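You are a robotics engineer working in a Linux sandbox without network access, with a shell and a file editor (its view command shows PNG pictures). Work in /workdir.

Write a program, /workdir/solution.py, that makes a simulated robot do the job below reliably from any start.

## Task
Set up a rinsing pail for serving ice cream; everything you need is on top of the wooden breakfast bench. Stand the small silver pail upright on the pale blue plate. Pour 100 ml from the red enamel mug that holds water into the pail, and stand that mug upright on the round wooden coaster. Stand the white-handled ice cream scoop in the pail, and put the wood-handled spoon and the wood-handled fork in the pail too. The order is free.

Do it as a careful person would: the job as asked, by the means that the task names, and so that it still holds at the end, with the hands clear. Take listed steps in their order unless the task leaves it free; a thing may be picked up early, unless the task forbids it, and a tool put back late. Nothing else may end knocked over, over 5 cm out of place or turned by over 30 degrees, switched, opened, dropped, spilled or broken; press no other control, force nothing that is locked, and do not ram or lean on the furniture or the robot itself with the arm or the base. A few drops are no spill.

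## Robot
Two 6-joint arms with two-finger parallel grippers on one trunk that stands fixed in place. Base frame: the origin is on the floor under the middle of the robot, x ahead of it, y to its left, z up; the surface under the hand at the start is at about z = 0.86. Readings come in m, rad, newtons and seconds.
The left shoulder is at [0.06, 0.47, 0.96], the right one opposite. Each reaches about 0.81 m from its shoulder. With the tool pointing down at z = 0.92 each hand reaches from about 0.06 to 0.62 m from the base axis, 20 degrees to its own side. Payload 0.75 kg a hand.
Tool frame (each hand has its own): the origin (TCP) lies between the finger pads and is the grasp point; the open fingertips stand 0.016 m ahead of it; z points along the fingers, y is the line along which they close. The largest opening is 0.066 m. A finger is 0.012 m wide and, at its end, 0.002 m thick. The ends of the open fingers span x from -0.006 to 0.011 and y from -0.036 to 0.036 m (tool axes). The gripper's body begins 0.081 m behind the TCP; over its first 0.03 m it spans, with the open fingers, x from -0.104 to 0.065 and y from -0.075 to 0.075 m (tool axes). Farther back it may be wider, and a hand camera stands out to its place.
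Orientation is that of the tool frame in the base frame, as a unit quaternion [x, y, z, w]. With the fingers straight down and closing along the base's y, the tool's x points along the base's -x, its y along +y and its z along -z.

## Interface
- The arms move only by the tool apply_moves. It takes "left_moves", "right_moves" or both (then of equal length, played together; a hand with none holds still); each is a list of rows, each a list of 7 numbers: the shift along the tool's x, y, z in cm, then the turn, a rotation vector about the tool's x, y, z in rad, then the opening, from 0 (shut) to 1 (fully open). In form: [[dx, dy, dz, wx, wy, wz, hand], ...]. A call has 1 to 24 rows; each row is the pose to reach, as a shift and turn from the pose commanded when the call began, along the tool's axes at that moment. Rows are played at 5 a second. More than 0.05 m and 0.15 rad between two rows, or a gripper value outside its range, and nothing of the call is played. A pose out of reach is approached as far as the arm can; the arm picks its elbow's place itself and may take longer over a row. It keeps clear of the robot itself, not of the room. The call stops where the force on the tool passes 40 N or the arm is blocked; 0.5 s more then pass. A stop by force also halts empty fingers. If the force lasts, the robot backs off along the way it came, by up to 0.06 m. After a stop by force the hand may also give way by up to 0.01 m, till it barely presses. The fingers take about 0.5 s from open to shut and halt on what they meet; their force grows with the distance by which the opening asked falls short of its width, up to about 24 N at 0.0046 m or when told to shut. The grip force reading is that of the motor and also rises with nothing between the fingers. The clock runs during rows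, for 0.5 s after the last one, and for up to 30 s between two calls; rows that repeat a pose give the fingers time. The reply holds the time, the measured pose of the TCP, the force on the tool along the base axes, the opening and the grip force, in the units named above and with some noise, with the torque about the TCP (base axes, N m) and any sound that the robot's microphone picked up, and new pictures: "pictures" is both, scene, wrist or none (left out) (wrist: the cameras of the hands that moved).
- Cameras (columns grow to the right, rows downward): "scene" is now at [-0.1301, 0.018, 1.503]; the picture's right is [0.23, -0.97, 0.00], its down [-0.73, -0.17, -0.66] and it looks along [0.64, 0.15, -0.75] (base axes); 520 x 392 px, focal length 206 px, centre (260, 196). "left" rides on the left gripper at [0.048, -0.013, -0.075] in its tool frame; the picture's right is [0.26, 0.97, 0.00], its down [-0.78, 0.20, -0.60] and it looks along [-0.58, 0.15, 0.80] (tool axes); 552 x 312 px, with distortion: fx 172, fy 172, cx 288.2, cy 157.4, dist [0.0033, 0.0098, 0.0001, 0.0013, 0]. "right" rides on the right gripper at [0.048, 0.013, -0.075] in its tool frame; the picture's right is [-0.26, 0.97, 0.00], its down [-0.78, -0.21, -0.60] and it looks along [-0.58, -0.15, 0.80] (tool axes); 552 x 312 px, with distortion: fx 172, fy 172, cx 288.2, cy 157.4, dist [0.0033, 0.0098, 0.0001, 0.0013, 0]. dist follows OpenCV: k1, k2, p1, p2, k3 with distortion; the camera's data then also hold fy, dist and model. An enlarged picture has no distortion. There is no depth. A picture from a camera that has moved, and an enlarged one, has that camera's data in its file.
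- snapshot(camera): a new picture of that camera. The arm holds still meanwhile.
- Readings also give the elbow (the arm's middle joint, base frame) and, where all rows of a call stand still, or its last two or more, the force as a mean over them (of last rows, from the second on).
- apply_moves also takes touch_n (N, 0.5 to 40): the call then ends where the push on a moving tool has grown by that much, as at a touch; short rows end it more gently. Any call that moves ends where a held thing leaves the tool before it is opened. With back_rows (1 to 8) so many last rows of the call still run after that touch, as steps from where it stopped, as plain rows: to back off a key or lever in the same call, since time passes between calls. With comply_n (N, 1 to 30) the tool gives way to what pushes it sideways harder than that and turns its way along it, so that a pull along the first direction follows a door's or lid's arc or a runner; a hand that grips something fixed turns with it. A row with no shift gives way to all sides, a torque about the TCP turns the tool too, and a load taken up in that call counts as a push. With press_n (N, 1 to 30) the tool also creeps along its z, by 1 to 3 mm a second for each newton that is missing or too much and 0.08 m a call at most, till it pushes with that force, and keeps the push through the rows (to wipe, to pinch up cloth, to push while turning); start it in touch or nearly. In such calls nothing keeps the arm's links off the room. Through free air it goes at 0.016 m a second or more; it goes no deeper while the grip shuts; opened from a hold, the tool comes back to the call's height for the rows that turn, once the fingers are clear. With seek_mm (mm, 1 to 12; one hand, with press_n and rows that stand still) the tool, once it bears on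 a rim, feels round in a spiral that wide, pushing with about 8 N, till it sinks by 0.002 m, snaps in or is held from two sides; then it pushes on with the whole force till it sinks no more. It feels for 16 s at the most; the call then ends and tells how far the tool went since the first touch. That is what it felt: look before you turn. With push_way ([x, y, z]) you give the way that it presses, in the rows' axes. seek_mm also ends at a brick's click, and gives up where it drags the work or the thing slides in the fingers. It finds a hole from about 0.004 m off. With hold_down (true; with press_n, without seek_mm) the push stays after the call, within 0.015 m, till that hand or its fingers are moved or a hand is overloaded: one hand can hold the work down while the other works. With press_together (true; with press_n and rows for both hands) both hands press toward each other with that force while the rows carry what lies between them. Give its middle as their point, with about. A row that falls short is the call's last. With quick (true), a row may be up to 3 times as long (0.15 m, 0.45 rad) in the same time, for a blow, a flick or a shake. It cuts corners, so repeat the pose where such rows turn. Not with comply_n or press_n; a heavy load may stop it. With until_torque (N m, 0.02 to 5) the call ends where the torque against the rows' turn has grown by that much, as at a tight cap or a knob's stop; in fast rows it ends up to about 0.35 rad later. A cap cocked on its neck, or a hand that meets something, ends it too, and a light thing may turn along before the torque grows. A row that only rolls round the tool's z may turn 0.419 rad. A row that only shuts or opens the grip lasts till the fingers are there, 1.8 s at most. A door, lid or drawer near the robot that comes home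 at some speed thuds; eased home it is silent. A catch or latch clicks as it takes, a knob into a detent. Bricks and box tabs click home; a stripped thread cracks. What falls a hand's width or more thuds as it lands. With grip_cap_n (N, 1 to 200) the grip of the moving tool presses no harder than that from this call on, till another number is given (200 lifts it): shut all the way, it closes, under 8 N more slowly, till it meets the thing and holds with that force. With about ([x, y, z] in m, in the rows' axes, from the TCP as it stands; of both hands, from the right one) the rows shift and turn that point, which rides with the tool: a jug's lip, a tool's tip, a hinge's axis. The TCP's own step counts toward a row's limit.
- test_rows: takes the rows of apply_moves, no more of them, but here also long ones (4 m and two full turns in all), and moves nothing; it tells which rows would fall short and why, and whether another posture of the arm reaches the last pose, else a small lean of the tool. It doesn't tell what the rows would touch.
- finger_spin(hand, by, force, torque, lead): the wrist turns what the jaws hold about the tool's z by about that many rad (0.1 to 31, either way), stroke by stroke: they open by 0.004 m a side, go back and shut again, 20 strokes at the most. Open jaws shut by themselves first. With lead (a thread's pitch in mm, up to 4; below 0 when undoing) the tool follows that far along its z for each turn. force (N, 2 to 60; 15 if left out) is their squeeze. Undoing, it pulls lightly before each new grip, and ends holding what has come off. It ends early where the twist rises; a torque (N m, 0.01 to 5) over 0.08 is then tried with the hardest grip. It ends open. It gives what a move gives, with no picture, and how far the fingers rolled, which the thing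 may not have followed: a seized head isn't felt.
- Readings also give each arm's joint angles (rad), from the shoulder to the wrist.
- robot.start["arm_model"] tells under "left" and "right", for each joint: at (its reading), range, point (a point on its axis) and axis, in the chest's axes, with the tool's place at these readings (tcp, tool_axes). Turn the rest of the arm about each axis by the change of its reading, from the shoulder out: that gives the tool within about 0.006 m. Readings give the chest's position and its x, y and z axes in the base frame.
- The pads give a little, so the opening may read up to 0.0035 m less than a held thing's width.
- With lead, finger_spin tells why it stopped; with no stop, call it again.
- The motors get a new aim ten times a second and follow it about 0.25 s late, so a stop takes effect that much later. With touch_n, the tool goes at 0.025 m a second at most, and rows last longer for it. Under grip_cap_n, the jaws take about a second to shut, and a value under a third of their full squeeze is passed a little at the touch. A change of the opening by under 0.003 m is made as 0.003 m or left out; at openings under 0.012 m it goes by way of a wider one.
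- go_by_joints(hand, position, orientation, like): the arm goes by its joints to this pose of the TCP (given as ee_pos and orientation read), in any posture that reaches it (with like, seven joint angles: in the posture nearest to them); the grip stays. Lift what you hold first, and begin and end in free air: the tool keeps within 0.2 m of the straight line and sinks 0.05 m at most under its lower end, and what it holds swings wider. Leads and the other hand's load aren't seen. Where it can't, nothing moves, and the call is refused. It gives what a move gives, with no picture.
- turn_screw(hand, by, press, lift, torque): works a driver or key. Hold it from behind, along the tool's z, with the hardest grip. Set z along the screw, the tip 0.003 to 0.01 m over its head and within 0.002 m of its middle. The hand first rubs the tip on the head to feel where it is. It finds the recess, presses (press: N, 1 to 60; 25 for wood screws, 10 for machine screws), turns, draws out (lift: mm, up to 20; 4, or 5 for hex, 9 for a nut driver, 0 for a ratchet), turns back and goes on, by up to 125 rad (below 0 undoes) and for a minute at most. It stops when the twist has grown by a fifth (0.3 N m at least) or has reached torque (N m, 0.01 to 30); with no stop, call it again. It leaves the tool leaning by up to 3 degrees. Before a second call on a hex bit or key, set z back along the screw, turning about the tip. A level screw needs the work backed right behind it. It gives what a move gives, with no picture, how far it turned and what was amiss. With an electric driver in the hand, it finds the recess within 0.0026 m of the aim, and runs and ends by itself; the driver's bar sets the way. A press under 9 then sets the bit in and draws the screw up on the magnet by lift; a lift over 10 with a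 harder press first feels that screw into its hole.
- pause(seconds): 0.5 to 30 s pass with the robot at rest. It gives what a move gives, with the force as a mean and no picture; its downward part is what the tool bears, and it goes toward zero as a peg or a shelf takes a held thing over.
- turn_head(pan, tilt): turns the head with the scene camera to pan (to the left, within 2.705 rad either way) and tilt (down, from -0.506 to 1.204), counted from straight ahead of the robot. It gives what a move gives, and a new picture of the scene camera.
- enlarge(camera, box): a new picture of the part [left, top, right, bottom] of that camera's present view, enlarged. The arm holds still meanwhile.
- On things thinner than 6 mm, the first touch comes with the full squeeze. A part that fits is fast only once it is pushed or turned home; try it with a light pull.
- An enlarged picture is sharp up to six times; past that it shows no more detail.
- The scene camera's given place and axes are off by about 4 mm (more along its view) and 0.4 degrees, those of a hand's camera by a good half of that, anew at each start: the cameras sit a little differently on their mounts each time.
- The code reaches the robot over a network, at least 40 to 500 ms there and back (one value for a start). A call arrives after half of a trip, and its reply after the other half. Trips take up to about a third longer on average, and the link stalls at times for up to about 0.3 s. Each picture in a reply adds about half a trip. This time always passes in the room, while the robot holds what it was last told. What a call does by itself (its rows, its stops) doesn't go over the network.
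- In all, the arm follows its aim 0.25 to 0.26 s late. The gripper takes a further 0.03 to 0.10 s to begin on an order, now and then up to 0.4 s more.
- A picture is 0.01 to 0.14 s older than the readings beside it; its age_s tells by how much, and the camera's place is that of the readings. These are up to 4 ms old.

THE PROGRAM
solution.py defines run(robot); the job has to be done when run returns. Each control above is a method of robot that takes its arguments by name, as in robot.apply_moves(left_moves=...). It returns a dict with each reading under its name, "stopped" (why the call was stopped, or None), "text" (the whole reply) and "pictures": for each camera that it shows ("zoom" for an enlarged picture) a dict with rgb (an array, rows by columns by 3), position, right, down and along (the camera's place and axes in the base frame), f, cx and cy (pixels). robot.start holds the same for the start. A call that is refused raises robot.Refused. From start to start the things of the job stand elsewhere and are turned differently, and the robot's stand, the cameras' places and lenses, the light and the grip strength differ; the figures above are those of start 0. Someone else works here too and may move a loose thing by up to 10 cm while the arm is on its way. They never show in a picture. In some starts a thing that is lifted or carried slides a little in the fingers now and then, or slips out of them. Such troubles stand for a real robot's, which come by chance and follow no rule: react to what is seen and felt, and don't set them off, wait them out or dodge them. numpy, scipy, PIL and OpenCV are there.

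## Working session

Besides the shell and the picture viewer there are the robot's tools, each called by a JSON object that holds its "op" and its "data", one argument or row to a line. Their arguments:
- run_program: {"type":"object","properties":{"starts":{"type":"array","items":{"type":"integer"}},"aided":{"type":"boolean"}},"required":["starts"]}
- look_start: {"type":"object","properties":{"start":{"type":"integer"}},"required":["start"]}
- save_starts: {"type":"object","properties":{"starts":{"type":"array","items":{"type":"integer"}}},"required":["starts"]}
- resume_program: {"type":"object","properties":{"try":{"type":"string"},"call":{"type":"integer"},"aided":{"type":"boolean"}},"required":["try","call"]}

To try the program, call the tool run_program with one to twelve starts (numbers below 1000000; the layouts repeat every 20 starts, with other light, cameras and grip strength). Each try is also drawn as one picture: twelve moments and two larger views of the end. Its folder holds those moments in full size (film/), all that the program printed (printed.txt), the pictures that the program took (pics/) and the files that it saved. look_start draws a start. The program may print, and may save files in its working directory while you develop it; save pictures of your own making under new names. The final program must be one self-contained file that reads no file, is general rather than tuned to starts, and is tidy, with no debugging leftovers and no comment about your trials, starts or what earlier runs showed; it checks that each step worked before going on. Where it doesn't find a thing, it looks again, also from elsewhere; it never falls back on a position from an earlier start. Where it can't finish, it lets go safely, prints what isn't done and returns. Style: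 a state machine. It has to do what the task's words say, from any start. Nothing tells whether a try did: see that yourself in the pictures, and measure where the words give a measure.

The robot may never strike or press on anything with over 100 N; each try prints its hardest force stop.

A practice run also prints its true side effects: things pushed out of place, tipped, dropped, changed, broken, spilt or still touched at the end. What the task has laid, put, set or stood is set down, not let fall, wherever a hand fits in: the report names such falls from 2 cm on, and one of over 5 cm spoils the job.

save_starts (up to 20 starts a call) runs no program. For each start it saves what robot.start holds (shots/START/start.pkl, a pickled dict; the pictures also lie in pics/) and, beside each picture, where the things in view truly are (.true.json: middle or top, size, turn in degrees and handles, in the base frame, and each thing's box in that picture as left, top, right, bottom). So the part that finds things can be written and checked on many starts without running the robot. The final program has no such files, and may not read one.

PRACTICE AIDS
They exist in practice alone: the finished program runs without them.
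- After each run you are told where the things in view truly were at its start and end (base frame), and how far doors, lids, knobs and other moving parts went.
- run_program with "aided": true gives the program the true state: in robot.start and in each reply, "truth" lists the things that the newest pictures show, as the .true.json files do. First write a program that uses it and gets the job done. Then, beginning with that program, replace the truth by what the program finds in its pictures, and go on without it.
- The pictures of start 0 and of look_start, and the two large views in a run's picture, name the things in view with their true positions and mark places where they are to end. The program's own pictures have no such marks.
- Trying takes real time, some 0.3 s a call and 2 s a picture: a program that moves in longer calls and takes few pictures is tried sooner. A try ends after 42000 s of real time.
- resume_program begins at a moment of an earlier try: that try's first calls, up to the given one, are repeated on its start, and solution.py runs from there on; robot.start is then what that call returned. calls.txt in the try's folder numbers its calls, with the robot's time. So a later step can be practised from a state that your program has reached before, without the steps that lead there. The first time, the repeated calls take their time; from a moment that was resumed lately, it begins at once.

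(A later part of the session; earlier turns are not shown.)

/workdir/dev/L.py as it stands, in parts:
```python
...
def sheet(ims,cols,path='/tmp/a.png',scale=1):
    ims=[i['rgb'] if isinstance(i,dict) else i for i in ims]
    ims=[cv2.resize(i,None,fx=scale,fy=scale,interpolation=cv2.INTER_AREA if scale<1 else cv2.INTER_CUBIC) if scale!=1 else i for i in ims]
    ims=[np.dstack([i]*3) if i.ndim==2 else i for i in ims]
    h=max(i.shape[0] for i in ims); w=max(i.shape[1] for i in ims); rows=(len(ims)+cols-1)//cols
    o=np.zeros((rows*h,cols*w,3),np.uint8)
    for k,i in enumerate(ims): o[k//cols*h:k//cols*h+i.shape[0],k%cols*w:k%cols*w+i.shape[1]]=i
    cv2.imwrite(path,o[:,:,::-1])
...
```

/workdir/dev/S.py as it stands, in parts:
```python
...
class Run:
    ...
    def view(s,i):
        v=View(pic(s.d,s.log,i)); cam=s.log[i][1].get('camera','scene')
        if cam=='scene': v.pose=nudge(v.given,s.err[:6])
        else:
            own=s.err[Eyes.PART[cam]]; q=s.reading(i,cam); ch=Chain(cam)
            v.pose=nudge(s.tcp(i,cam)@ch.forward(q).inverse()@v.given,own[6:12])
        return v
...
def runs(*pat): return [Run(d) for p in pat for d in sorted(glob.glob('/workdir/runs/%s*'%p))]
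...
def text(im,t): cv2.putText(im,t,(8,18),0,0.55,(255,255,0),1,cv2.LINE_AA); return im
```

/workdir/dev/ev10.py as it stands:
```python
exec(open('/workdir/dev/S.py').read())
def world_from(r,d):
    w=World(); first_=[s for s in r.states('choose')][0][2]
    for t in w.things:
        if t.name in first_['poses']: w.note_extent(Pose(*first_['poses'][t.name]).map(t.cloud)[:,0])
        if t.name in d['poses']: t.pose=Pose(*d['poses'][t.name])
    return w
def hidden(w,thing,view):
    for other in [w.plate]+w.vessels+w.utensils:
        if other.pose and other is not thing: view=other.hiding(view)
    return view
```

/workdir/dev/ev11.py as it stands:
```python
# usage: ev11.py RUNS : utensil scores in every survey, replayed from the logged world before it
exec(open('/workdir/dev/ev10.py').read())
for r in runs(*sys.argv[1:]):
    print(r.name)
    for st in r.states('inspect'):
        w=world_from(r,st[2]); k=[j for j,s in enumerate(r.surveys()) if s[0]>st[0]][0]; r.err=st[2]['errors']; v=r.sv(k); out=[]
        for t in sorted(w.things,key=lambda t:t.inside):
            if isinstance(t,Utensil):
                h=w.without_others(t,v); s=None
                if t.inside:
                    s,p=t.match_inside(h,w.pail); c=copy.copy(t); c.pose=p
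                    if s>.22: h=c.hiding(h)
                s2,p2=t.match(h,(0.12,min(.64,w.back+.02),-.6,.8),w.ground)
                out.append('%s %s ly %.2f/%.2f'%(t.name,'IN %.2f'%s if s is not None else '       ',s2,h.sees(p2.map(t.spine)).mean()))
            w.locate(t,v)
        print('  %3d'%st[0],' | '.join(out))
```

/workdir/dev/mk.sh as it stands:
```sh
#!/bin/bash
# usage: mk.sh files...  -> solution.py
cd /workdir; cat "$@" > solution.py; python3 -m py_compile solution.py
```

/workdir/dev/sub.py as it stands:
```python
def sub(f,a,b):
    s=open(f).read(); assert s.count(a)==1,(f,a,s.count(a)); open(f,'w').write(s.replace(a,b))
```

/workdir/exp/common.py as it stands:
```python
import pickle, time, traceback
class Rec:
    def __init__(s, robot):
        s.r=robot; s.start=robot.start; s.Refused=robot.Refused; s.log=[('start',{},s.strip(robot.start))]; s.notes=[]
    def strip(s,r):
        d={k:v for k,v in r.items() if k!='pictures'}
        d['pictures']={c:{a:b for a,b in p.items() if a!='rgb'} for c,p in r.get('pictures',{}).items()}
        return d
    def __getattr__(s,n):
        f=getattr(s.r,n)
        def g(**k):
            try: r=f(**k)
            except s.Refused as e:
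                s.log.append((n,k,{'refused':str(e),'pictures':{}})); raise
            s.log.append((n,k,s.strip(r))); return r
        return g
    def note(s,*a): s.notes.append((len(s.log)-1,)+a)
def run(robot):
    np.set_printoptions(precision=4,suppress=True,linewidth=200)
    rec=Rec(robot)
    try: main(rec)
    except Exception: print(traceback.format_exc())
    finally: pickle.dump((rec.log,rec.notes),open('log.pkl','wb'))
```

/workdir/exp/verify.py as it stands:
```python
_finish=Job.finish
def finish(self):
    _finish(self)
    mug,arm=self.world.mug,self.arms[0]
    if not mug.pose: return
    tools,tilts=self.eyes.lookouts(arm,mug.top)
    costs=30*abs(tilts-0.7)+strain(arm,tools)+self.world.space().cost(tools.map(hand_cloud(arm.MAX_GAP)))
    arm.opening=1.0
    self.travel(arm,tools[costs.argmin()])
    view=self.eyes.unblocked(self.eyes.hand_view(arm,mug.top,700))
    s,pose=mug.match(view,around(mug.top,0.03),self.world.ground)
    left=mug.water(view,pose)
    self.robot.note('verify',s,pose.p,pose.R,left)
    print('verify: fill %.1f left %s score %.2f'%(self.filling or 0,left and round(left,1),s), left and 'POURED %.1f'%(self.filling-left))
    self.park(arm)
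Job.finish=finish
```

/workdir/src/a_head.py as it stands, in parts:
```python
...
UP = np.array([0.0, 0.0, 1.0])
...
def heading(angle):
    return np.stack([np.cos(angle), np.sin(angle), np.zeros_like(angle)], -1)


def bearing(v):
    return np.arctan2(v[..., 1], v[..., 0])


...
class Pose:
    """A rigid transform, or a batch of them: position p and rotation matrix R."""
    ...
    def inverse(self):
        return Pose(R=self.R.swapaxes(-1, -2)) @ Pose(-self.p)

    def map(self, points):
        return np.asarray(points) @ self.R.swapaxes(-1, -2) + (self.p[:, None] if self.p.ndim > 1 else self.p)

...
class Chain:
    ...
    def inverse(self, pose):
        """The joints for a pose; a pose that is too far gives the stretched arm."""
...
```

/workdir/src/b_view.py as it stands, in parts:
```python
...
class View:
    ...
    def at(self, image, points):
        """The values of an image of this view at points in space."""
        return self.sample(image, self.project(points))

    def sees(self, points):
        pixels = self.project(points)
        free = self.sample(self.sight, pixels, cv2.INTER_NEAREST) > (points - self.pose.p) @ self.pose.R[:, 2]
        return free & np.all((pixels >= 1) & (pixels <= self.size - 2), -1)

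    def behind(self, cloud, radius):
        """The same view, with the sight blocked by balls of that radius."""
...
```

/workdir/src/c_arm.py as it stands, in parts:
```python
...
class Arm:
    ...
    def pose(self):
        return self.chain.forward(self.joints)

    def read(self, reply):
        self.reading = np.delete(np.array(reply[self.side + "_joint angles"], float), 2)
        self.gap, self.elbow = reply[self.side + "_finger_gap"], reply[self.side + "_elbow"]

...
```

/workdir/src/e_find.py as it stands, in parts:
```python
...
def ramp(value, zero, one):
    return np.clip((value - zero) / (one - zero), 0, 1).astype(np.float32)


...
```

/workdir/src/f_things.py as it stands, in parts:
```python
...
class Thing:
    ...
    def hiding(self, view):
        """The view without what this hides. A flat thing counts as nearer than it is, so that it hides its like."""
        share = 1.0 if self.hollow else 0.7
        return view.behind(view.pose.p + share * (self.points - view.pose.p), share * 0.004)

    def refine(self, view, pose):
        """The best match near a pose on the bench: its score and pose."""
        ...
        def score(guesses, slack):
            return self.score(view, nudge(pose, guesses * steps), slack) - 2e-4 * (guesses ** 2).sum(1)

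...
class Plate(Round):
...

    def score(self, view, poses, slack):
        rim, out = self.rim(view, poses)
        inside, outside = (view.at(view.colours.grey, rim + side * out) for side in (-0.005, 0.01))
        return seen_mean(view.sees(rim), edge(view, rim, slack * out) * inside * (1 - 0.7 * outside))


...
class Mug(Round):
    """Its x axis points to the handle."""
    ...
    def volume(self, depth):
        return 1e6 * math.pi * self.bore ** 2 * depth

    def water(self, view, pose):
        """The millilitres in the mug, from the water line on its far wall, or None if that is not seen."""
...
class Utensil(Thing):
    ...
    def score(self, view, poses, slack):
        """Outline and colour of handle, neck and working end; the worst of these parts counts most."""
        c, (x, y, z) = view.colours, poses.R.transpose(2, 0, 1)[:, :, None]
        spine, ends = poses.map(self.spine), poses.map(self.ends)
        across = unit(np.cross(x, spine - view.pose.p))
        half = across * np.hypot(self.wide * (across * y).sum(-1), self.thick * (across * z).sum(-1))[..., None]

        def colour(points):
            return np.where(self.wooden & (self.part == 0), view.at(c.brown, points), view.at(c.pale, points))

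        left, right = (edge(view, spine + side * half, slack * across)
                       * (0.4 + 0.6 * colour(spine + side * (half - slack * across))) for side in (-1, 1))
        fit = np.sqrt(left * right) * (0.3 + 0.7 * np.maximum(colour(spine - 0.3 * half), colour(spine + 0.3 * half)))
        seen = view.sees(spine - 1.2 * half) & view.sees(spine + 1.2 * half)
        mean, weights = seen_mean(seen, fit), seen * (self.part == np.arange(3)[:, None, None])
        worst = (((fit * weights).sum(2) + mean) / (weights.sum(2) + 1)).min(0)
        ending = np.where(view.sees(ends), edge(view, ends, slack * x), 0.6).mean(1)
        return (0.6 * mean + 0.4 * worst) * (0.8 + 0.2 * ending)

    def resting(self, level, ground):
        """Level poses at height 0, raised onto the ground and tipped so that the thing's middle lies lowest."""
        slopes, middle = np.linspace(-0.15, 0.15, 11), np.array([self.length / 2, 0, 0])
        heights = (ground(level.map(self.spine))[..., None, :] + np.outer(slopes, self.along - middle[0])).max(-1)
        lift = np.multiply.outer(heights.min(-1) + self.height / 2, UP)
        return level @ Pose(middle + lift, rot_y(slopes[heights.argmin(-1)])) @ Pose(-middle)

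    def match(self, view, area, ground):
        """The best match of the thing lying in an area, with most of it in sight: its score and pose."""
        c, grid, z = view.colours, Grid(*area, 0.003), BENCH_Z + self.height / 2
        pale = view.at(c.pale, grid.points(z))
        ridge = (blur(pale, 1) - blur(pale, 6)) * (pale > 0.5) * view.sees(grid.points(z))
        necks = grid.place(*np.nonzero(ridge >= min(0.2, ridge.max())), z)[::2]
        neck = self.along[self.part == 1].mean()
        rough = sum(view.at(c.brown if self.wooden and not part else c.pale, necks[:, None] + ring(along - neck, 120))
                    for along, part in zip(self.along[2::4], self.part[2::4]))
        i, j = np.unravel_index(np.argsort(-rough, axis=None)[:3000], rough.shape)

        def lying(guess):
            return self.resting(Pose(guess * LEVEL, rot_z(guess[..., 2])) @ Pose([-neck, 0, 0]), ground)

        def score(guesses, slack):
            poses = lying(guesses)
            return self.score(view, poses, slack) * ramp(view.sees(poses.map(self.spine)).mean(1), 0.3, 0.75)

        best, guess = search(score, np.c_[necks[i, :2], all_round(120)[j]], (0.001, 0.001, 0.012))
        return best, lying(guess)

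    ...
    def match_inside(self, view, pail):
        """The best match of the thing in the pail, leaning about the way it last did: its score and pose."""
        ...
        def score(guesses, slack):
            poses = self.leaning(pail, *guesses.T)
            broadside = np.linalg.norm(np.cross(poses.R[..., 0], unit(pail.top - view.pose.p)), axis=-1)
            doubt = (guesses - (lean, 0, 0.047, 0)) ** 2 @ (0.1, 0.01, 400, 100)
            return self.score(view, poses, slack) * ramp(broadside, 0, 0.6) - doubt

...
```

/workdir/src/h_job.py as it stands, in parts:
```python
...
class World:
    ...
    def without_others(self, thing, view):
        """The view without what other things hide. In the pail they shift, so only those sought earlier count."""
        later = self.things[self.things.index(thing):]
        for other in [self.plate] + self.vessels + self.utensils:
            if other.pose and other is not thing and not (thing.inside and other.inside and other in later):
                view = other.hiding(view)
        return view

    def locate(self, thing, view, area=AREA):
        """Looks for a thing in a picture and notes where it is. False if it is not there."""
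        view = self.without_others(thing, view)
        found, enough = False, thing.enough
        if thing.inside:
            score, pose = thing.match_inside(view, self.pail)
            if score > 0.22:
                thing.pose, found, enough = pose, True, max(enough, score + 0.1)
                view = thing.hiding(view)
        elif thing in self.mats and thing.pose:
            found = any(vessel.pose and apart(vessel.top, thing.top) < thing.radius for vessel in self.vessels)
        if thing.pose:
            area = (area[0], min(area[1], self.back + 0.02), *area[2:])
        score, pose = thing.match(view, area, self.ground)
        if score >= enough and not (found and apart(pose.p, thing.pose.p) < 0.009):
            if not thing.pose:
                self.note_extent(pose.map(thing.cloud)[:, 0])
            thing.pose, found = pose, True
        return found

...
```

View /tmp/a.png

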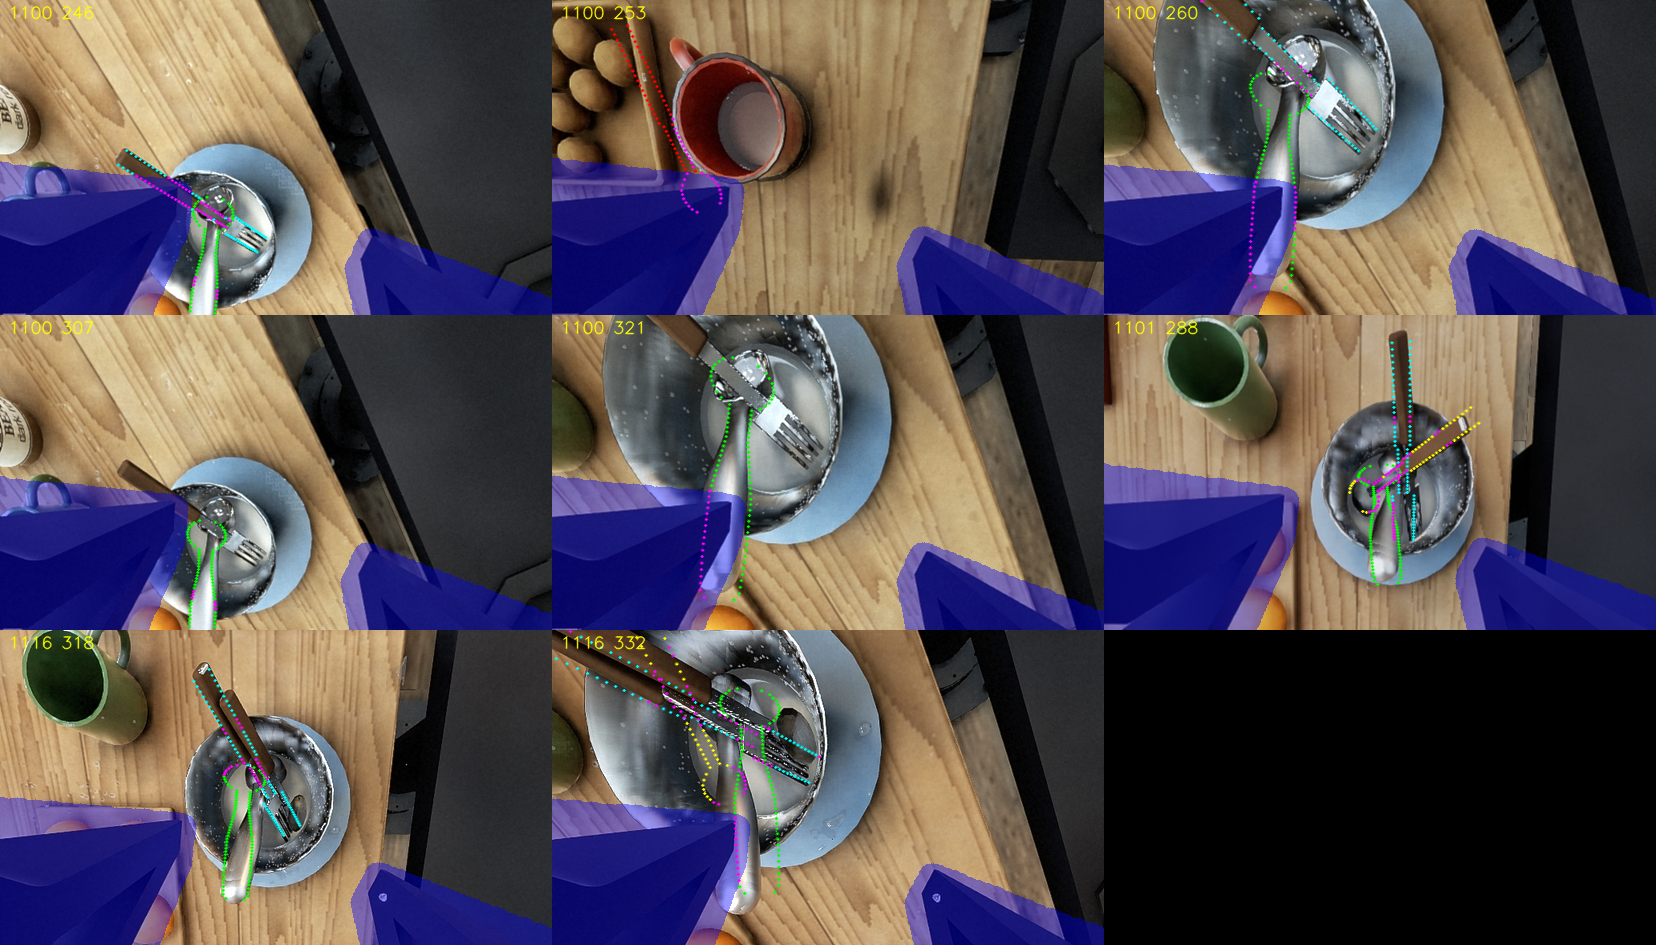

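```bash
cd /workdir && python3 - <<'E'
exec(open('dev/sub.py').read())
sub('src/f_things.py','''            poses = lying(guesses)
            return self.score(view, poses, slack) * ramp(view.sees(poses.map(self.spine)).mean(1), 0.3, 0.75)
''','''            poses = lying(guesses)
            shown = [view.sees(poses.map(self.spine[self.part == part])).mean(1) for part in range(3)]
            return self.score(view, poses, slack) * ramp(np.min(shown, 0), 0.1, 0.55)
''')
sub('src/f_things.py','with most of it in sight','with all its parts in sight')
sub('src/f_things.py','''    def score(self, view, poses, slack):
        """Outline and colour''','''    def score(self, view, poses, slack, margin=1.2):
        """Outline and colour''')
sub('src/f_things.py','view.sees(spine - 1.2 * half) & view.sees(spine + 1.2 * half)','view.sees(spine - margin * half) & view.sees(spine + margin * half)')
sub('src/f_things.py','return self.score(view, poses, slack) * ramp(broadside','return self.score(view, poses, slack, margin=0) * ramp(broadside')
sub('src/h_job.py','''            score, pose = thing.match_inside(view, self.pail)
            if score > 0.22:
                thing.pose, found, enough = pose, True, max(enough, score + 0.1)
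''','''            score, pose = thing.match_inside(view, self.pail)
            enough = max(1.2 * enough, score + 0.1)
            if score > 0.22:
                thing.pose, found = pose, True
''')
E
cat > dev/ev13.py <<'E'
# in-pail score of the spoon when it is there and when it is not, for several mask radii
exec(open('/workdir/dev/ev10.py').read())
def hid(t,view,rad): return view.behind(view.pose.p+.7*(t.points-view.pose.p),.7*rad)
for r in runs(*sys.argv[1:]):
    S=r.states('inspect'); ins=lambda s,k:k in s[2]['poses'] and s[2]['poses'][k][1][2,0]<-.3
    yes=[s for s in S if ins(s,'spoon') and ins(s,'fork')]; no=[s for s in S if ins(s,'fork') and not ins(s,'spoon')][:1]
    out=[]
    for tag,st in [('no',s) for s in no]+[('YES',s) for s in yes[-1:]]+[('look',s) for s in r.states('search') if ins(s,'spoon') and ins(s,'fork')]:
        w=world_from(r,st[2]); r.err=st[2]['errors']
        v=r.sv([j for j,s in enumerate(r.surveys()) if s[0]>st[0]][0]) if tag!='look' else r.mview([i for i in r.pics() if i>st[0] and r.log[i][0]=='enlarge'][0])
        sc,fo,sp=w.utensils; sp.pose=Pose(*yes[-1][2]['poses']['spoon'])
        for t in(sc,fo): s,t.pose=t.match_inside(w.without_others(t,v),w.pail)
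        res=[]
        for rad in(.004,.0025):
            h=hid(fo,hid(sc,w.pail.hiding(w.plate.hiding(v)),rad),rad); res.append(sp.match_inside(h,w.pail)[0])
        h=hid(fo,w.pail.hiding(v),.0025); res.append(sp.match_inside(h,w.pail)[0])
        out.append('%s f%.2f s'%(tag,s)+'/'.join('%.2f'%x for x in res))
    print(r.name[:3],r.name[-4:],' | '.join(out))
E
export OMP_NUM_THREADS=1 OPENBLAS_NUM_THREADS=1; python3 dev/ev13.py 029 > /tmp/o1 & python3 dev/ev13.py 030 > /tmp/o2; wait; cat /tmp/o1 /tmp/o2
```

```text
029 1100 no f0.54 s0.28/0.35/0.41 | YES f0.52 s0.33/0.36/0.49 | look f0.49 s0.41/0.43/0.49
029 1101 no f0.70 s0.41/0.41/0.40 | YES f0.66 s0.39/0.41/0.38
029 1102 no f0.48 s0.24/0.30/0.27 | YES f0.65 s0.31/0.40/0.43
029 1103 no f0.57 s0.12/0.13/0.14 | YES f0.58 s0.38/0.41/0.35
029 1104 no f0.57 s0.28/0.30/0.32 | YES f0.59 s0.46/0.43/0.51
029 1105 no f0.57 s0.35/0.37/0.42 | YES f0.44 s0.52/0.58/0.68 | look f0.46 s0.59/0.53/0.51
029 1106 no f0.61 s0.36/0.35/0.37 | YES f0.44 s0.49/0.50/0.67
029 1107 no f0.48 s0.24/0.37/0.39 | YES f0.40 s0.43/0.48/0.54
030 1100 no f0.63 s0.14/0.16/0.19 | YES f0.13 s0.05/0.05/0.05 | look f0.72 s0.16/0.16/0.16
030 1101 no f0.65 s0.34/0.37/0.40 | YES f0.67 s0.32/0.36/0.43 | look f0.43 s0.63/0.61/0.48
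030 1106 no f0.70 s0.23/0.28/0.30 | YES f0.64 s0.74/0.75/0.84
030 1109 no f0.63 s0.32/0.38/0.40 | YES f0.46 s0.59/0.62/0.74
030 1116 no f0.61 s0.39/0.43/0.45 | YES f0.49 s0.37/0.44/0.69 | look f0.44 s0.44/0.54/0.56
030 1118 no f0.74 s0.24/0.27/0.39 | YES f0.67 s0.71/0.76/0.89
```

```bash
cd /workdir && python3 - <<'E'
exec(open('dev/sub.py').read())
sub('src/f_things.py','''            shown = [view.sees(poses.map(self.spine[self.part == part])).mean(1) for part in range(3)]
            return self.score(view, poses, slack) * ramp(np.min(shown, 0), 0.1, 0.55)
''','''            return self.score(view, poses, slack) * self.in_sight(view, poses).min(0)
''')
sub('src/f_things.py','''    def resting(self, level, ground):''','''    def in_sight(self, view, poses):
        """For handle, neck and working end, from 0 to 1, whether enough of it is in sight to judge by."""
        seen = view.sees(poses.map(self.spine))
        return ramp(np.array([seen[:, self.part == part].mean(1) for part in range(3)]), 0.1, 0.55)

    def resting(self, level, ground):''')
sub('src/f_things.py','''            return self.score(view, poses, slack, margin=0) * ramp(broadside, 0, 0.6) - doubt
''','''            clear = ramp(broadside, 0, 0.6) * self.in_sight(view, poses)[0]
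            return self.score(view, poses, slack, margin=0) * clear - doubt
''')
E
export OMP_NUM_THREADS=1 OPENBLAS_NUM_THREADS=1; python3 dev/ev13.py 029 > /tmp/o1 & python3 dev/ev13.py 030 > /tmp/o2; wait; cat /tmp/o1 /tmp/o2
```

```text
029 1100 no f0.54 s0.22/0.23/0.31 | YES f0.52 s0.26/0.29/0.33 | look f0.50 s0.44/0.42/0.50
029 1101 no f0.70 s0.24/0.25/0.31 | YES f0.66 s0.25/0.25/0.31
029 1102 no f0.48 s0.20/0.22/0.25 | YES f0.65 s0.19/0.26/0.37
029 1103 no f0.57 s0.12/0.13/0.14 | YES f0.58 s0.38/0.41/0.35
029 1104 no f0.57 s0.21/0.23/0.28 | YES f0.59 s0.46/0.42/0.51
029 1105 no f0.57 s0.25/0.25/0.27 | YES f0.44 s0.52/0.58/0.68 | look f0.46 s0.59/0.53/0.51
029 1106 no f0.61 s0.22/0.26/0.32 | YES f0.44 s0.49/0.50/0.67
029 1107 no f0.48 s0.24/0.37/0.39 | YES f0.40 s0.43/0.48/0.54
030 1100 no f0.63 s0.14/0.16/0.20 | YES f0.13 s0.05/0.05/0.05 | look f0.53 s0.16/0.16/0.16
030 1101 no f0.65 s0.22/0.26/0.29 | YES f0.67 s0.23/0.27/0.29 | look f0.43 s0.63/0.61/0.48
030 1106 no f0.70 s0.23/0.23/0.19 | YES f0.64 s0.74/0.75/0.84
030 1109 no f0.63 s0.28/0.31/0.31 | YES f0.46 s0.57/0.62/0.74
030 1116 no f0.61 s0.28/0.27/0.29 | YES f0.49 s0.36/0.44/0.69 | look f0.44 s0.44/0.53/0.55
030 1118 no f0.74 s0.17/0.21/0.16 | YES f0.67 s0.71/0.76/0.89
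```

```bash
cd /workdir && python3 - <<'E'
exec(open('dev/sub.py').read())
sub('src/h_job.py','if score > 0.22:','if score > 0.72 * thing.enough:')
sub('dev/ev11.py','if s>.22','if s>.72*t.enough')
E
export OMP_NUM_THREADS=1 OPENBLAS_NUM_THREADS=1; python3 dev/ev11.py 029 > /tmp/o1 & python3 dev/ev11.py 030 > /tmp/o2; wait; cat > dev/sum11.py <<'E'
import sys,re,collections
D=collections.defaultdict(list)
for l in sys.stdin:
    for n,i,ly in re.findall(r'(scoop|fork|spoon) +(?:IN (-?[\d.]+))? +ly ([\d.]+)',l):
        if i: D[n+' in'].append(float(i)); D[n+' phantom'].append(float(ly))
        else: D[n+' lying'].append(float(ly))
for k in sorted(D): v=sorted(D[k]); print(k,len(v),v[:9],'...',v[-5:])
E
cat /tmp/o1 /tmp/o2 | python3 dev/sum11.py;  dev/mk.sh src/*.py exp/verify.py exp/common.py exp/aid.py
```

```text
fork in 35 [0.37, 0.41, 0.41, 0.43, 0.44, 0.44, 0.44, 0.45, 0.45] ... [0.69, 0.69, 0.7, 0.72, 0.75]
fork lying 64 [0.19, 0.19, 0.19, 0.25, 0.25, 0.7, 0.71, 0.72, 0.72] ... [0.86, 0.87, 0.88, 0.88, 0.88]
fork phantom 35 [0.15, 0.15, 0.16, 0.16, 0.17, 0.17, 0.17, 0.17, 0.18] ... [0.26, 0.27, 0.27, 0.27, 0.43]
scoop in 55 [0.28, 0.29, 0.3, 0.31, 0.33, 0.39, 0.46, 0.5, 0.52] ... [0.74, 0.74, 0.74, 0.77, 0.77]
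scoop lying 44 [0.52, 0.52, 0.52, 0.53, 0.54, 0.54, 0.54, 0.54, 0.55] ... [0.72, 0.72, 0.73, 0.74, 0.74]
scoop phantom 55 [0.17, 0.18, 0.18, 0.18, 0.18, 0.18, 0.19, 0.19, 0.19] ... [0.25, 0.25, 0.25, 0.26, 0.33]
spoon in 18 [0.14, 0.15, 0.15, 0.19, 0.23, 0.24, 0.26, 0.33, 0.33] ... [0.58, 0.67, 0.67, 0.71, 0.74]
spoon lying 81 [0.24, 0.24, 0.27, 0.27, 0.28, 0.28, 0.7, 0.7, 0.7] ... [0.84, 0.84, 0.84, 0.84, 0.84]
spoon phantom 18 [0.16, 0.18, 0.18, 0.18, 0.19, 0.19, 0.19, 0.19, 0.2] ... [0.26, 0.28, 0.28, 0.32, 0.65]
```

{"op": "run_program", "data": {
  "starts": [1100,1116,1121,1122,1123,1124,1125,1127,1130,1137],
  "aided": true
}}

```text
start 1100: the program ran to its end; ended at 477 s after 241 calls; force stops 0; side effects: none; picture: runs/031_start1100/film.png
truly, at the start (base frame, m): ice pail middle [0.43, -0.03, 0.91], turned 90.0 degrees; dessert plate middle [0.39, 0.15, 0.866], turned 90.0 degrees; enamel camping mug middle [0.422, 0.351, 0.897], turned 81.0 degrees; birch coaster middle [0.424, 0.48, 0.864], turned 97.0 degrees; ice cream scoop middle [0.29, 0.451, 0.873], turned -113.0 degrees; wood-handled spoon middle [0.294, -0.073, 0.864], turned 62.0 degrees; wood-handled fork middle [0.33, -0.209, 0.864], turned 77.0 degrees; enamel water jug middle [0.573, -0.43, 0.945], turned -150.0 degrees; halved orange middle [0.558, 0.205, 0.892], turned 170.0 degrees; halved orange middle [0.558, 0.295, 0.892], turned -150.0 degrees; stoneware mug middle [0.561, 0.025, 0.905], turned -120.0 degrees; batter jug middle [0.583, -0.668, 0.92], turned -110.0 degrees; small cutting board middle [0.6, 0.25, 0.867], turned 90.0 degrees; walnut middle [0.538, 0.432, 0.881], turned 130.0 degrees; ground coffee jar middle [0.57, -0.23, 0.903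], turned -90.0 degrees; walnut middle [0.568, 0.416, 0.881], turned -20.0 degrees
truly, at the end (base frame, m): ice pail middle [0.398, 0.152, 0.923], turned 125.0 degrees; dessert plate middle [0.39, 0.15, 0.866], turned 90.0 degrees; enamel camping mug middle [0.434, 0.468, 0.906], turned -47.0 degrees; birch coaster middle [0.424, 0.48, 0.864], turned 97.0 degrees; ice cream scoop middle [0.417, 0.167, 0.946], turned -116.0 degrees; wood-handled spoon middle [0.382, 0.14, 0.939], turned -173.0 degrees; wood-handled fork middle [0.398, 0.128, 0.942], turned -165.0 degrees
truly, parts that move: breakfast bench third top drawer slides from 0 (shut) to 710 (open) mm: 0 at the start, 0 to 0 on the way, 0 at the end; coffee brewer switch turns from 0 (shut) to 50 (open) degrees: -0 at the start, -0 to -0 on the way, -0 at the end
The rinsing pail is set up.
verify: fill 140.0 left 44.0 score 0.94 POURED 96.0

start 1116: the program ran to its end; ended at 522 s after 288 calls; force stops 0; side effects: none; picture: runs/031_start1116/film.png
truly, at the start (base frame, m): ice pail middle [0.43, -0.03, 0.91], turned 90.0 degrees; dessert plate middle [0.39, 0.15, 0.866], turned 90.0 degrees; enamel camping mug middle [0.417, 0.364, 0.897], turned 4.0 degrees; birch coaster middle [0.394, 0.466, 0.864], turned -93.0 degrees; ice cream scoop middle [0.275, 0.378, 0.873], turned 83.0 degrees; wood-handled spoon middle [0.296, -0.246, 0.864], turned 73.0 degrees; wood-handled fork middle [0.332, -0.157, 0.864], turned -100.0 degrees; enamel water jug middle [0.573, -0.43, 0.945], turned -150.0 degrees; halved orange middle [0.558, 0.205, 0.892], turned 170.0 degrees; halved orange middle [0.558, 0.295, 0.892], turned -150.0 degrees; stoneware mug middle [0.561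, 0.025, 0.905], turned -120.0 degrees; batter jug middle [0.583, -0.668, 0.92], turned -110.0 degrees; small cutting board middle [0.6, 0.25, 0.867], turned 90.0 degrees; ground coffee jar middle [0.57, -0.23, 0.903], turned -90.0 degrees; walnut middle [0.538, 0.432, 0.881], turned 130.0 degrees; halved orange middle [0.643, 0.205, 0.892], turned 90.0 degrees
truly, at the end (base frame, m): ice pail middle [0.377, 0.147, 0.923], turned 75.0 degrees; dessert plate middle [0.39, 0.15, 0.866], turned 90.0 degrees; enamel camping mug middle [0.408, 0.465, 0.906], turned 3.0 degrees; birch coaster middle [0.394, 0.466, 0.864], turned -93.0 degrees; ice cream scoop middle [0.392, 0.169, 0.948], turned -87.0 degrees; wood-handled spoon middle [0.38, 0.134, 0.945], turned 91.0 degrees; wood-handled fork middle [0.392, 0.131, 0.942], turned -140.0 degrees
truly, parts that move: breakfast bench second top drawer slides from 0 (shut) to 710 (open) mm: 0 at the start, 0 to 0 on the way, 0 at the end; breakfast bench third top drawer slides from 0 (shut) to 710 (open) mm: 0 at the start, 0 to 0 on the way, 0 at the end; coffee mill crank turns from 0 (shut) to 360 (open) degrees: 0 at the start, 0 to 0 on the way, 0 at the end
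Setback in approach: the pail has been moved
Setback in take: stopped in row 5 (left hand): the held thing left the tool; the commanded pose is now the measured one
The rinsing pail is set up.
verify: fill 150.8 left 55.3 score 0.91 POURED 95.4

start 1121: the program ran to its end; ended at 565 s after 254 calls; force stops 0; side effects: none; picture: runs/031_start1121/film.png
truly, at the start (base frame, m): ice pail middle [0.43, -0.03, 0.91], turned 90.0 degrees; dessert plate middle [0.39, 0.15, 0.866], turned 90.0 degrees; enamel camping mug middle [0.432, 0.324, 0.897], turned 81.0 degrees; birch coaster middle [0.406, 0.467, 0.864], turned 92.0 degrees; ice cream scoop middle [0.277, 0.41, 0.873], turned 85.0 degrees; wood-handled spoon middle [0.305, -0.223, 0.864], turned -106.0 degrees; wood-handled fork middle [0.336, -0.095, 0.864], turned 90.0 degrees; enamel water jug middle [0.573, -0.43, 0.945], turned -150.0 degrees; halved orange middle [0.558, 0.295, 0.892], turned -150.0 degrees; halved orange middle [0.558, 0.205, 0.892], turned 170.0 degrees; walnut middle [0.538, 0.432, 0.881], turned 130.0 degrees; walnut middle [0.568, 0.416, 0.881], turned -20.0 degrees; small cutting board middle [0.6, 0.25, 0.867], turned 90.0 degrees; batter jug middle [0.583, -0.668, 0.92], turned -110.0 degrees; walnut middle [0.566, 0.451, 0.881], turned 80.0 degrees; halved orange middle [0.643, 0.295, 0.892], turned 130.0 degrees
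truly, at the end (base frame, m): ice pail middle [0.39, 0.15, 0.923], turned 120.0 degrees; dessert plate middle [0.39, 0.15, 0.866], turned 90.0 degrees; enamel camping mug middle [0.384, 0.461, 0.906], turned -157.0 degrees; birch coaster middle [0.406, 0.467, 0.864], turned 92.0 degrees; ice cream scoop middle [0.396, 0.169, 0.948], turned -90.0 degrees; wood-handled spoon middle [0.409, 0.142, 0.953], turned 78.0 degrees; wood-handled fork middle [0.38, 0.124, 0.947], turned 26.0 degrees
truly, parts that move: breakfast bench third top drawer slides from 0 (shut) to 710 (open) mm: 0 at the start, 0 to 0 on the way, 0 at the end; coffee mill crank turns from 0 (shut) to 360 (open) degrees: 0 at the start, 0 to 0 on the way, 0 at the end
The rinsing pail is set up.
verify: fill 128.1 left 11.4 score 0.91 POURED 116.7

start 1122: the program ran to its end; ended at 524 s after 286 calls; force stops 0; side effects: none; picture: runs/031_start1122/film.png
truly, at the start (base frame, m): ice pail middle [0.43, 0.02, 0.91], turned 90.0 degrees; dessert plate middle [0.39, 0.2, 0.866], turned 90.0 degrees; enamel camping mug middle [0.4, 0.394, 0.897], turned 102.0 degrees; birch coaster middle [0.368, 0.621, 0.864], turned 27.0 degrees; ice cream scoop middle [0.271, 0.45, 0.873], turned 95.0 degrees; wood-handled spoon middle [0.322, -0.143, 0.864], turned 83.0 degrees; wood-handled fork middle [0.336, -0.045, 0.864], turned 90.0 degrees; enamel water jug middle [0.573, -0.38, 0.945], turned -150.0 degrees; halved orange middle [0.558, 0.345, 0.892], turned -150.0 degrees; walnut middle [0.538, 0.482, 0.881], turned 130.0 degrees; batter jug middle [0.583, -0.618, 0.92], turned -110.0 degrees; halved orange middle [0.558, 0.255, 0.892], turned 170.0 degrees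; walnut middle [0.568, 0.466, 0.881], turned -20.0 degrees; walnut middle [0.566, 0.501, 0.881], turned 80.0 degrees; walnut middle [0.599, 0.483, 0.881], turned -170.0 degrees; small cutting board middle [0.6, 0.3, 0.867], turned 90.0 degrees
truly, at the end (base frame, m): ice pail middle [0.385, 0.193, 0.923], turned 70.0 degrees; dessert plate middle [0.39, 0.2, 0.866], turned 90.0 degrees; enamel camping mug middle [0.363, 0.639, 0.906], turned 106.0 degrees; birch coaster middle [0.368, 0.621, 0.864], turned 27.0 degrees; ice cream scoop middle [0.403, 0.214, 0.948], turned -96.0 degrees; wood-handled spoon middle [0.385, 0.182, 0.943], turned 93.0 degrees; wood-handled fork middle [0.395, 0.175, 0.943], turned 31.0 degrees
truly, parts that move: breakfast bench third top drawer slides from 0 (shut) to 710 (open) mm: 0 at the start, 0 to 0 on the way, 0 at the end; coffee mill crank turns from 0 (shut) to 360 (open) degrees: 0 at the start, 0 to 0 on the way, 0 at the end; waffle iron lid turns from 0 (shut) to 100 (open) degrees: -0 at the start, -0 to -0 on the way, -0 at the end
The rinsing pail is set up.
verify: fill 137.2 left 38.1 score 0.91 POURED 99.1

start 1123: the program ran to its end; ended at 436 s after 246 calls; force stops 0; side effects: none; picture: runs/031_start1123/film.png
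truly, at the start (base frame, m): ice pail middle [0.43, -0.08, 0.91], turned 90.0 degrees; dessert plate middle [0.39, 0.1, 0.866], turned 90.0 degrees; enamel camping mug middle [0.43, 0.298, 0.897], turned 90.0 degrees; birch coaster middle [0.434, 0.498, 0.864], turned -70.0 degrees; ice cream scoop middle [0.298, 0.314, 0.873], turned 108.0 degrees; wood-handled spoon middle [0.301, -0.308, 0.864], turned 154.0 degrees; wood-handled fork middle [0.336, -0.145, 0.864], turned 90.0 degrees; enamel water jug middle [0.573, -0.48, 0.945], turned -150.0 degrees; halved orange middle [0.558, 0.155, 0.892], turned 170.0 degrees; halved orange middle [0.558, 0.245, 0.892], turned -150.0 degrees; walnut middle [0.538, 0.382, 0.881], turned 130.0 degrees; ground coffee jar middle [0.57, -0.28, 0.903], turned -90.0 degrees; small cutting board middle [0.6, 0.2, 0.867], turned 90.0 degrees; walnut middle [0.568, 0.366, 0.881], turned -20.0 degrees; stoneware mug middle [0.561, -0.025, 0.905], turned -120.0 degrees; walnut middle [0.566, 0.401, 0.881], turned 80.0 degrees
truly, at the end (base frame, m): ice pail middle [0.395, 0.102, 0.923], turned 116.0 degrees; dessert plate middle [0.39, 0.1, 0.866], turned 90.0 degrees; enamel camping mug middle [0.435, 0.514, 0.906], turned 90.0 degrees; birch coaster middle [0.434, 0.498, 0.864], turned -70.0 degrees; ice cream scoop middle [0.417, 0.123, 0.95], turned -96.0 degrees; wood-handled spoon middle [0.389, 0.091, 0.935], turned 179.0 degrees; wood-handled fork middle [0.414, 0.09, 0.943], turned 74.0 degrees
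truly, parts that move: coffee brewer switch turns from 0 (shut) to 50 (open) degrees: -0 at the start, -0 to -0 on the way, -0 at the end; breakfast bench third top drawer slides from 0 (shut) to 710 (open) mm: 0 at the start, 0 to 0 on the way, 0 at the end; coffee mill crank turns from 0 (shut) to 360 (open) degrees: 0 at the start, 0 to 0 on the way, 0 at the end
The rinsing pail is set up.
verify: fill 139.9 left 45.5 score 0.92 POURED 94.3

start 1124: the program ran to its end; ended at 435 s after 242 calls; force stops 0; side effects: none; picture: runs/031_start1124/film.png
truly, at the start (base frame, m): ice pail middle [0.38, 0.02, 0.91], turned 90.0 degrees; dessert plate middle [0.34, 0.2, 0.866], turned 90.0 degrees; enamel camping mug middle [0.368, 0.408, 0.897], turned -64.0 degrees; birch coaster middle [0.361, 0.622, 0.864], turned 75.0 degrees; ice cream scoop middle [0.255, 0.466, 0.873], turned -86.0 degrees; wood-handled spoon middle [0.218, 0.002, 0.864], turned 2.0 degrees; wood-handled fork middle [0.271, -0.147, 0.864], turned -82.0 degrees; enamel water jug middle [0.523, -0.38, 0.945], turned -150.0 degrees; halved orange middle [0.508, 0.345, 0.892], turned -150.0 degrees; halved orange middle [0.508, 0.255, 0.892], turned 170.0 degrees; batter jug middle [0.533, -0.618, 0.92], turned -110.0 degrees; walnut middle [0.488, 0.482, 0.881], turned 130.0 degrees; small cutting board middle [0.55, 0.3, 0.867], turned 90.0 degrees; walnut middle [0.518, 0.466, 0.881], turned -20.0 degrees; walnut middle [0.516, 0.501, 0.881], turned 80.0 degrees; halved orange middle [0.593, 0.345, 0.892], turned 130.0 degrees
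truly, at the end (base frame, m): ice pail middle [0.335, 0.199, 0.923], turned 71.0 degrees; dessert plate middle [0.34, 0.2, 0.866], turned 90.0 degrees; enamel camping mug middle [0.367, 0.61, 0.906], turned -60.0 degrees; birch coaster middle [0.361, 0.622, 0.864], turned 74.0 degrees; ice cream scoop middle [0.354, 0.219, 0.948], turned -100.0 degrees; wood-handled spoon middle [0.329, 0.191, 0.942], turned 43.0 degrees; wood-handled fork middle [0.33, 0.177, 0.949], turned 25.0 degrees
truly, parts that move: breakfast bench third top drawer slides from 0 (shut) to 710 (open) mm: 0 at the start, 0 to 0 on the way, 0 at the end; coffee mill crank turns from 0 (shut) to 360 (open) degrees: 0 at the start, 0 to 0 on the way, 0 at the end
The rinsing pail is set up.
verify: fill 142.4 left 43.6 score 0.86 POURED 98.8

start 1125: the program ran to its end; ended at 510 s after 239 calls; force stops 0; side effects: none; picture: runs/031_start1125/film.png
truly, at the start (base frame, m): ice pail middle [0.43, -0.03, 0.91], turned 90.0 degrees; dessert plate middle [0.39, 0.15, 0.866], turned 90.0 degrees; enamel camping mug middle [0.446, 0.354, 0.897], turned 88.0 degrees; birch coaster middle [0.42, 0.568, 0.864], turned -40.0 degrees; ice cream scoop middle [0.287, 0.386, 0.873], turned 88.0 degrees; wood-handled spoon middle [0.287, -0.254, 0.864], turned 45.0 degrees; wood-handled fork middle [0.345, -0.147, 0.864], turned -86.0 degrees; enamel water jug middle [0.573, -0.43, 0.945], turned -150.0 degrees; halved orange middle [0.558, 0.205, 0.892], turned 170.0 degrees; halved orange middle [0.558, 0.295, 0.892], turned -150.0 degrees; batter jug middle [0.583, -0.668, 0.92], turned -110.0 degrees; stoneware mug middle [0.561, 0.025, 0.905], turned -120.0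 degrees; small cutting board middle [0.6, 0.25, 0.867], turned 90.0 degrees; walnut middle [0.538, 0.432, 0.881], turned 130.0 degrees; ground coffee jar middle [0.57, -0.23, 0.903], turned -90.0 degrees
truly, at the end (base frame, m): ice pail middle [0.391, 0.147, 0.923], turned 74.0 degrees; dessert plate middle [0.39, 0.15, 0.866], turned 90.0 degrees; enamel camping mug middle [0.403, 0.562, 0.906], turned -165.0 degrees; birch coaster middle [0.42, 0.568, 0.864], turned -40.0 degrees; ice cream scoop middle [0.412, 0.165, 0.949], turned -105.0 degrees; wood-handled spoon middle [0.378, 0.134, 0.937], turned -164.0 degrees; wood-handled fork middle [0.397, 0.123, 0.942], turned -152.0 degrees
truly, parts that move: breakfast bench third top drawer slides from 0 (shut) to 710 (open) mm: 0 at the start, 0 to 0 on the way, 0 at the end
The rinsing pail is set up.
verify: fill 136.4 left 40.6 score 0.90 POURED 95.8

start 1127: the program ran to its end; ended at 467 s after 257 calls; force stops 0; side effects: none; picture: runs/031_start1127/film.png
truly, at the start (base frame, m): ice pail middle [0.38, -0.03, 0.91], turned 90.0 degrees; dessert plate middle [0.34, 0.15, 0.866], turned 90.0 degrees; enamel camping mug middle [0.379, 0.352, 0.897], turned -65.0 degrees; birch coaster middle [0.315, 0.54, 0.864], turned 115.0 degrees; ice cream scoop middle [0.26, 0.36, 0.873], turned 90.0 degrees; wood-handled spoon middle [0.236, -0.215, 0.864], turned -139.0 degrees; wood-handled fork middle [0.286, -0.095, 0.864], turned 90.0 degrees; enamel water jug middle [0.523, -0.43, 0.945], turned -150.0 degrees; halved orange middle [0.508, 0.295, 0.892], turned -150.0 degrees; halved orange middle [0.508, 0.205, 0.892], turned 170.0 degrees; walnut middle [0.488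, 0.432, 0.881], turned 130.0 degrees; walnut middle [0.518, 0.416, 0.881], turned -20.0 degrees; walnut middle [0.516, 0.451, 0.881], turned 80.0 degrees; batter jug middle [0.533, -0.668, 0.92], turned -110.0 degrees; small cutting board middle [0.55, 0.25, 0.867], turned 90.0 degrees; walnut middle [0.549, 0.433, 0.881], turned -170.0 degrees
truly, at the end (base frame, m): ice pail middle [0.342, 0.149, 0.923], turned 124.0 degrees; dessert plate middle [0.34, 0.15, 0.866], turned 90.0 degrees; enamel camping mug middle [0.331, 0.543, 0.906], turned 15.0 degrees; birch coaster middle [0.315, 0.54, 0.864], turned 115.0 degrees; ice cream scoop middle [0.369, 0.167, 0.95], turned -106.0 degrees; wood-handled spoon middle [0.328, 0.131, 0.938], turned 47.0 degrees; wood-handled fork middle [0.347, 0.129, 0.943], turned 13.0 degrees
truly, parts that move: breakfast bench third top drawer slides from 0 (shut) to 710 (open) mm: 0 at the start, 0 to 0 on the way, 0 at the end; coffee mill crank turns from 0 (shut) to 360 (open) degrees: 0 at the start, 0 to 0 on the way, 0 at the end; waffle iron switch turns from 0 (shut) to 50 (open) degrees: -0 at the start, -0 to -0 on the way, -0 at the end
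Setback in approach: the scoop has been moved
The rinsing pail is set up.
verify: fill 141.8 left 43.8 score 0.84 POURED 98.0

start 1130: the program ran to its end; ended at 532 s after 283 calls; force stops 0; side effects: none; picture: runs/031_start1130/film.png
truly, at the start (base frame, m): ice pail middle [0.38, -0.03, 0.91], turned 90.0 degrees; dessert plate middle [0.34, 0.15, 0.866], turned 90.0 degrees; enamel camping mug middle [0.373, 0.321, 0.897], turned -94.0 degrees; birch coaster middle [0.39, 0.503, 0.864], turned -84.0 degrees; ice cream scoop middle [0.286, 0.413, 0.873], turned 87.0 degrees; wood-handled spoon middle [0.243, -0.103, 0.864], turned 58.0 degrees; wood-handled fork middle [0.295, -0.185, 0.864], turned -101.0 degrees; enamel water jug middle [0.523, -0.43, 0.945], turned -150.0 degrees; halved orange middle [0.508, 0.295, 0.892], turned -150.0 degrees; halved orange middle [0.508, 0.205, 0.892], turned 170.0 degrees; walnut middle [0.488, 0.432, 0.881], turned 130.0 degrees; walnut middle [0.518, 0.416, 0.881], turned -20.0 degrees; batter jug middle [0.533, -0.668, 0.92], turned -110.0 degrees; walnut middle [0.516, 0.451, 0.881], turned 80.0 degrees; small cutting board middle [0.55, 0.25, 0.867], turned 90.0 degrees; walnut middle [0.549, 0.433, 0.881], turned -170.0 degrees
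truly, at the end (base frame, m): ice pail middle [0.343, 0.151, 0.923], turned 124.0 degrees; dessert plate middle [0.34, 0.15, 0.866], turned 90.0 degrees; enamel camping mug middle [0.379, 0.485, 0.906], turned -113.0 degrees; birch coaster middle [0.39, 0.503, 0.864], turned -84.0 degrees; ice cream scoop middle [0.368, 0.174, 0.951], turned -91.0 degrees; wood-handled spoon middle [0.325, 0.149, 0.937], turned 131.0 degrees; wood-handled fork middle [0.349, 0.127, 0.943], turned -148.0 degrees
truly, parts that move: waffle iron switch turns from 0 (shut) to 50 (open) degrees: -0 at the start, -0 to -0 on the way, -0 at the end; breakfast bench third top drawer slides from 0 (shut) to 710 (open) mm: 0 at the start, 0 to 0 on the way, 0 at the end; coffee brewer switch turns from 0 (shut) to 50 (open) degrees: -0 at the start, -0 to -0 on the way, -0 at the end; coffee mill crank turns from 0 (shut) to 360 (open) degrees: 0 at the start, 0 to 0 on the way, 0 at the end; waffle iron lid turns from 0 (shut) to 100 (open) degrees: -0 at the start, -0 to -0 on the way, -0 at the end
Setback in take: stopped in row 5 (right hand): the held thing left the tool; the commanded pose is now the measured one
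The rinsing pail is set up.
verify: fill 129.7 left 32.6 score 0.92 POURED 97.1

start 1137: the program ran to its end; ended at 471 s after 241 calls; force stops 0; side effects: none; picture: runs/031_start1137/film.png
truly, at the start (base frame, m): ice pail middle [0.43, 0.02, 0.91], turned 90.0 degrees; dessert plate middle [0.39, 0.2, 0.866], turned 90.0 degrees; enamel camping mug middle [0.431, 0.387, 0.897], turned 177.0 degrees; birch coaster middle [0.414, 0.542, 0.864], turned -2.0 degrees; ice cream scoop middle [0.298, 0.421, 0.873], turned 77.0 degrees; wood-handled spoon middle [0.296, -0.191, 0.864], turned -98.0 degrees; wood-handled fork middle [0.394, -0.102, 0.864], turned -89.0 degrees; enamel water jug middle [0.573, -0.38, 0.945], turned -150.0 degrees; halved orange middle [0.558, 0.345, 0.892], turned -150.0 degrees; halved orange middle [0.558, 0.255, 0.892], turned 170.0 degrees; walnut middle [0.538, 0.482, 0.881], turned 130.0 degrees; batter jug middle [0.583, -0.618, 0.92], turned -110.0 degrees; walnut middle [0.568, 0.466, 0.881], turned -20.0 degrees; walnut middle [0.566, 0.501, 0.881], turned 80.0 degrees; small cutting board middle [0.6, 0.3, 0.867], turned 90.0 degrees; walnut middle [0.599, 0.483, 0.881], turned -170.0 degrees
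truly, at the end (base frame, m): ice pail middle [0.39, 0.2, 0.923], turned 120.0 degrees; dessert plate middle [0.39, 0.2, 0.866], turned 90.0 degrees; enamel camping mug middle [0.402, 0.525, 0.906], turned -115.0 degrees; birch coaster middle [0.414, 0.542, 0.864], turned -2.0 degrees; ice cream scoop middle [0.414, 0.221, 0.951], turned -101.0 degrees; wood-handled spoon middle [0.372, 0.186, 0.939], turned -144.0 degrees; wood-handled fork middle [0.39, 0.179, 0.943], turned 11.0 degrees
truly, parts that move: breakfast bench third top drawer slides from 0 (shut) to 710 (open) mm: 0 at the start, 0 to 0 on the way, 0 at the end; waffle iron lid turns from 0 (shut) to 100 (open) degrees: -0 at the start, -0 to -0 on the way, -0 at the end; coffee mill crank turns from 0 (shut) to 360 (open) degrees: 0 at the start, 0 to 0 on the way, 0 at the end
The rinsing pail is set up.
verify: fill 140.2 left 46.4 score 0.93 POURED 93.8
```

```bash
cd /workdir; cat > dev/wl.py <<'E'
# unrolled far wall of the mug (level upward) before and after the pour
exec(open('/workdir/dev/ev10.py').read())
def strip(m,v,p,ml):
    lv=ml/m.volume(1)+m.floor; L=lv+np.arange(.009,-.009,-.0001); eye=p.inverse().map(v.pose.p)
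    pts=m.bore*heading(bearing(-eye)+np.linspace(-.7,.7,130))+np.multiply.outer(L,UP)[:,None]
    im=v.at(v.rgb,p.map(pts)); im=(255*(im/255.)**.6).astype(np.uint8); im[90,:12]=im[90,-12:]=(0,255,0); return im
A=[]
for r in runs(*sys.argv[1:]):
    m=Mug(); st=r.states('measure')[-1]; r.err=st[2]['errors']; v=r.view(st[0]+1); p=m.refine(v,Pose(*st[2]['poses']['mug']))[1]; f=m.water(v,p)
    a=text(strip(m,v,p,f),'%s %.0f'%(r.name[-4:],f))
    n=[n for n in r.notes if n[1]=='verify'][0]; r.err=r.states()[-1][2]['errors']
    A.append(np.vstack([a,text(strip(m,r.view(n[0]),Pose(n[3],n[4]),n[5]),'%.0f'%n[5])]))
sheet(A,12)
E
python3 dev/wl.py 029 030 031
```

```text
(no output)
```

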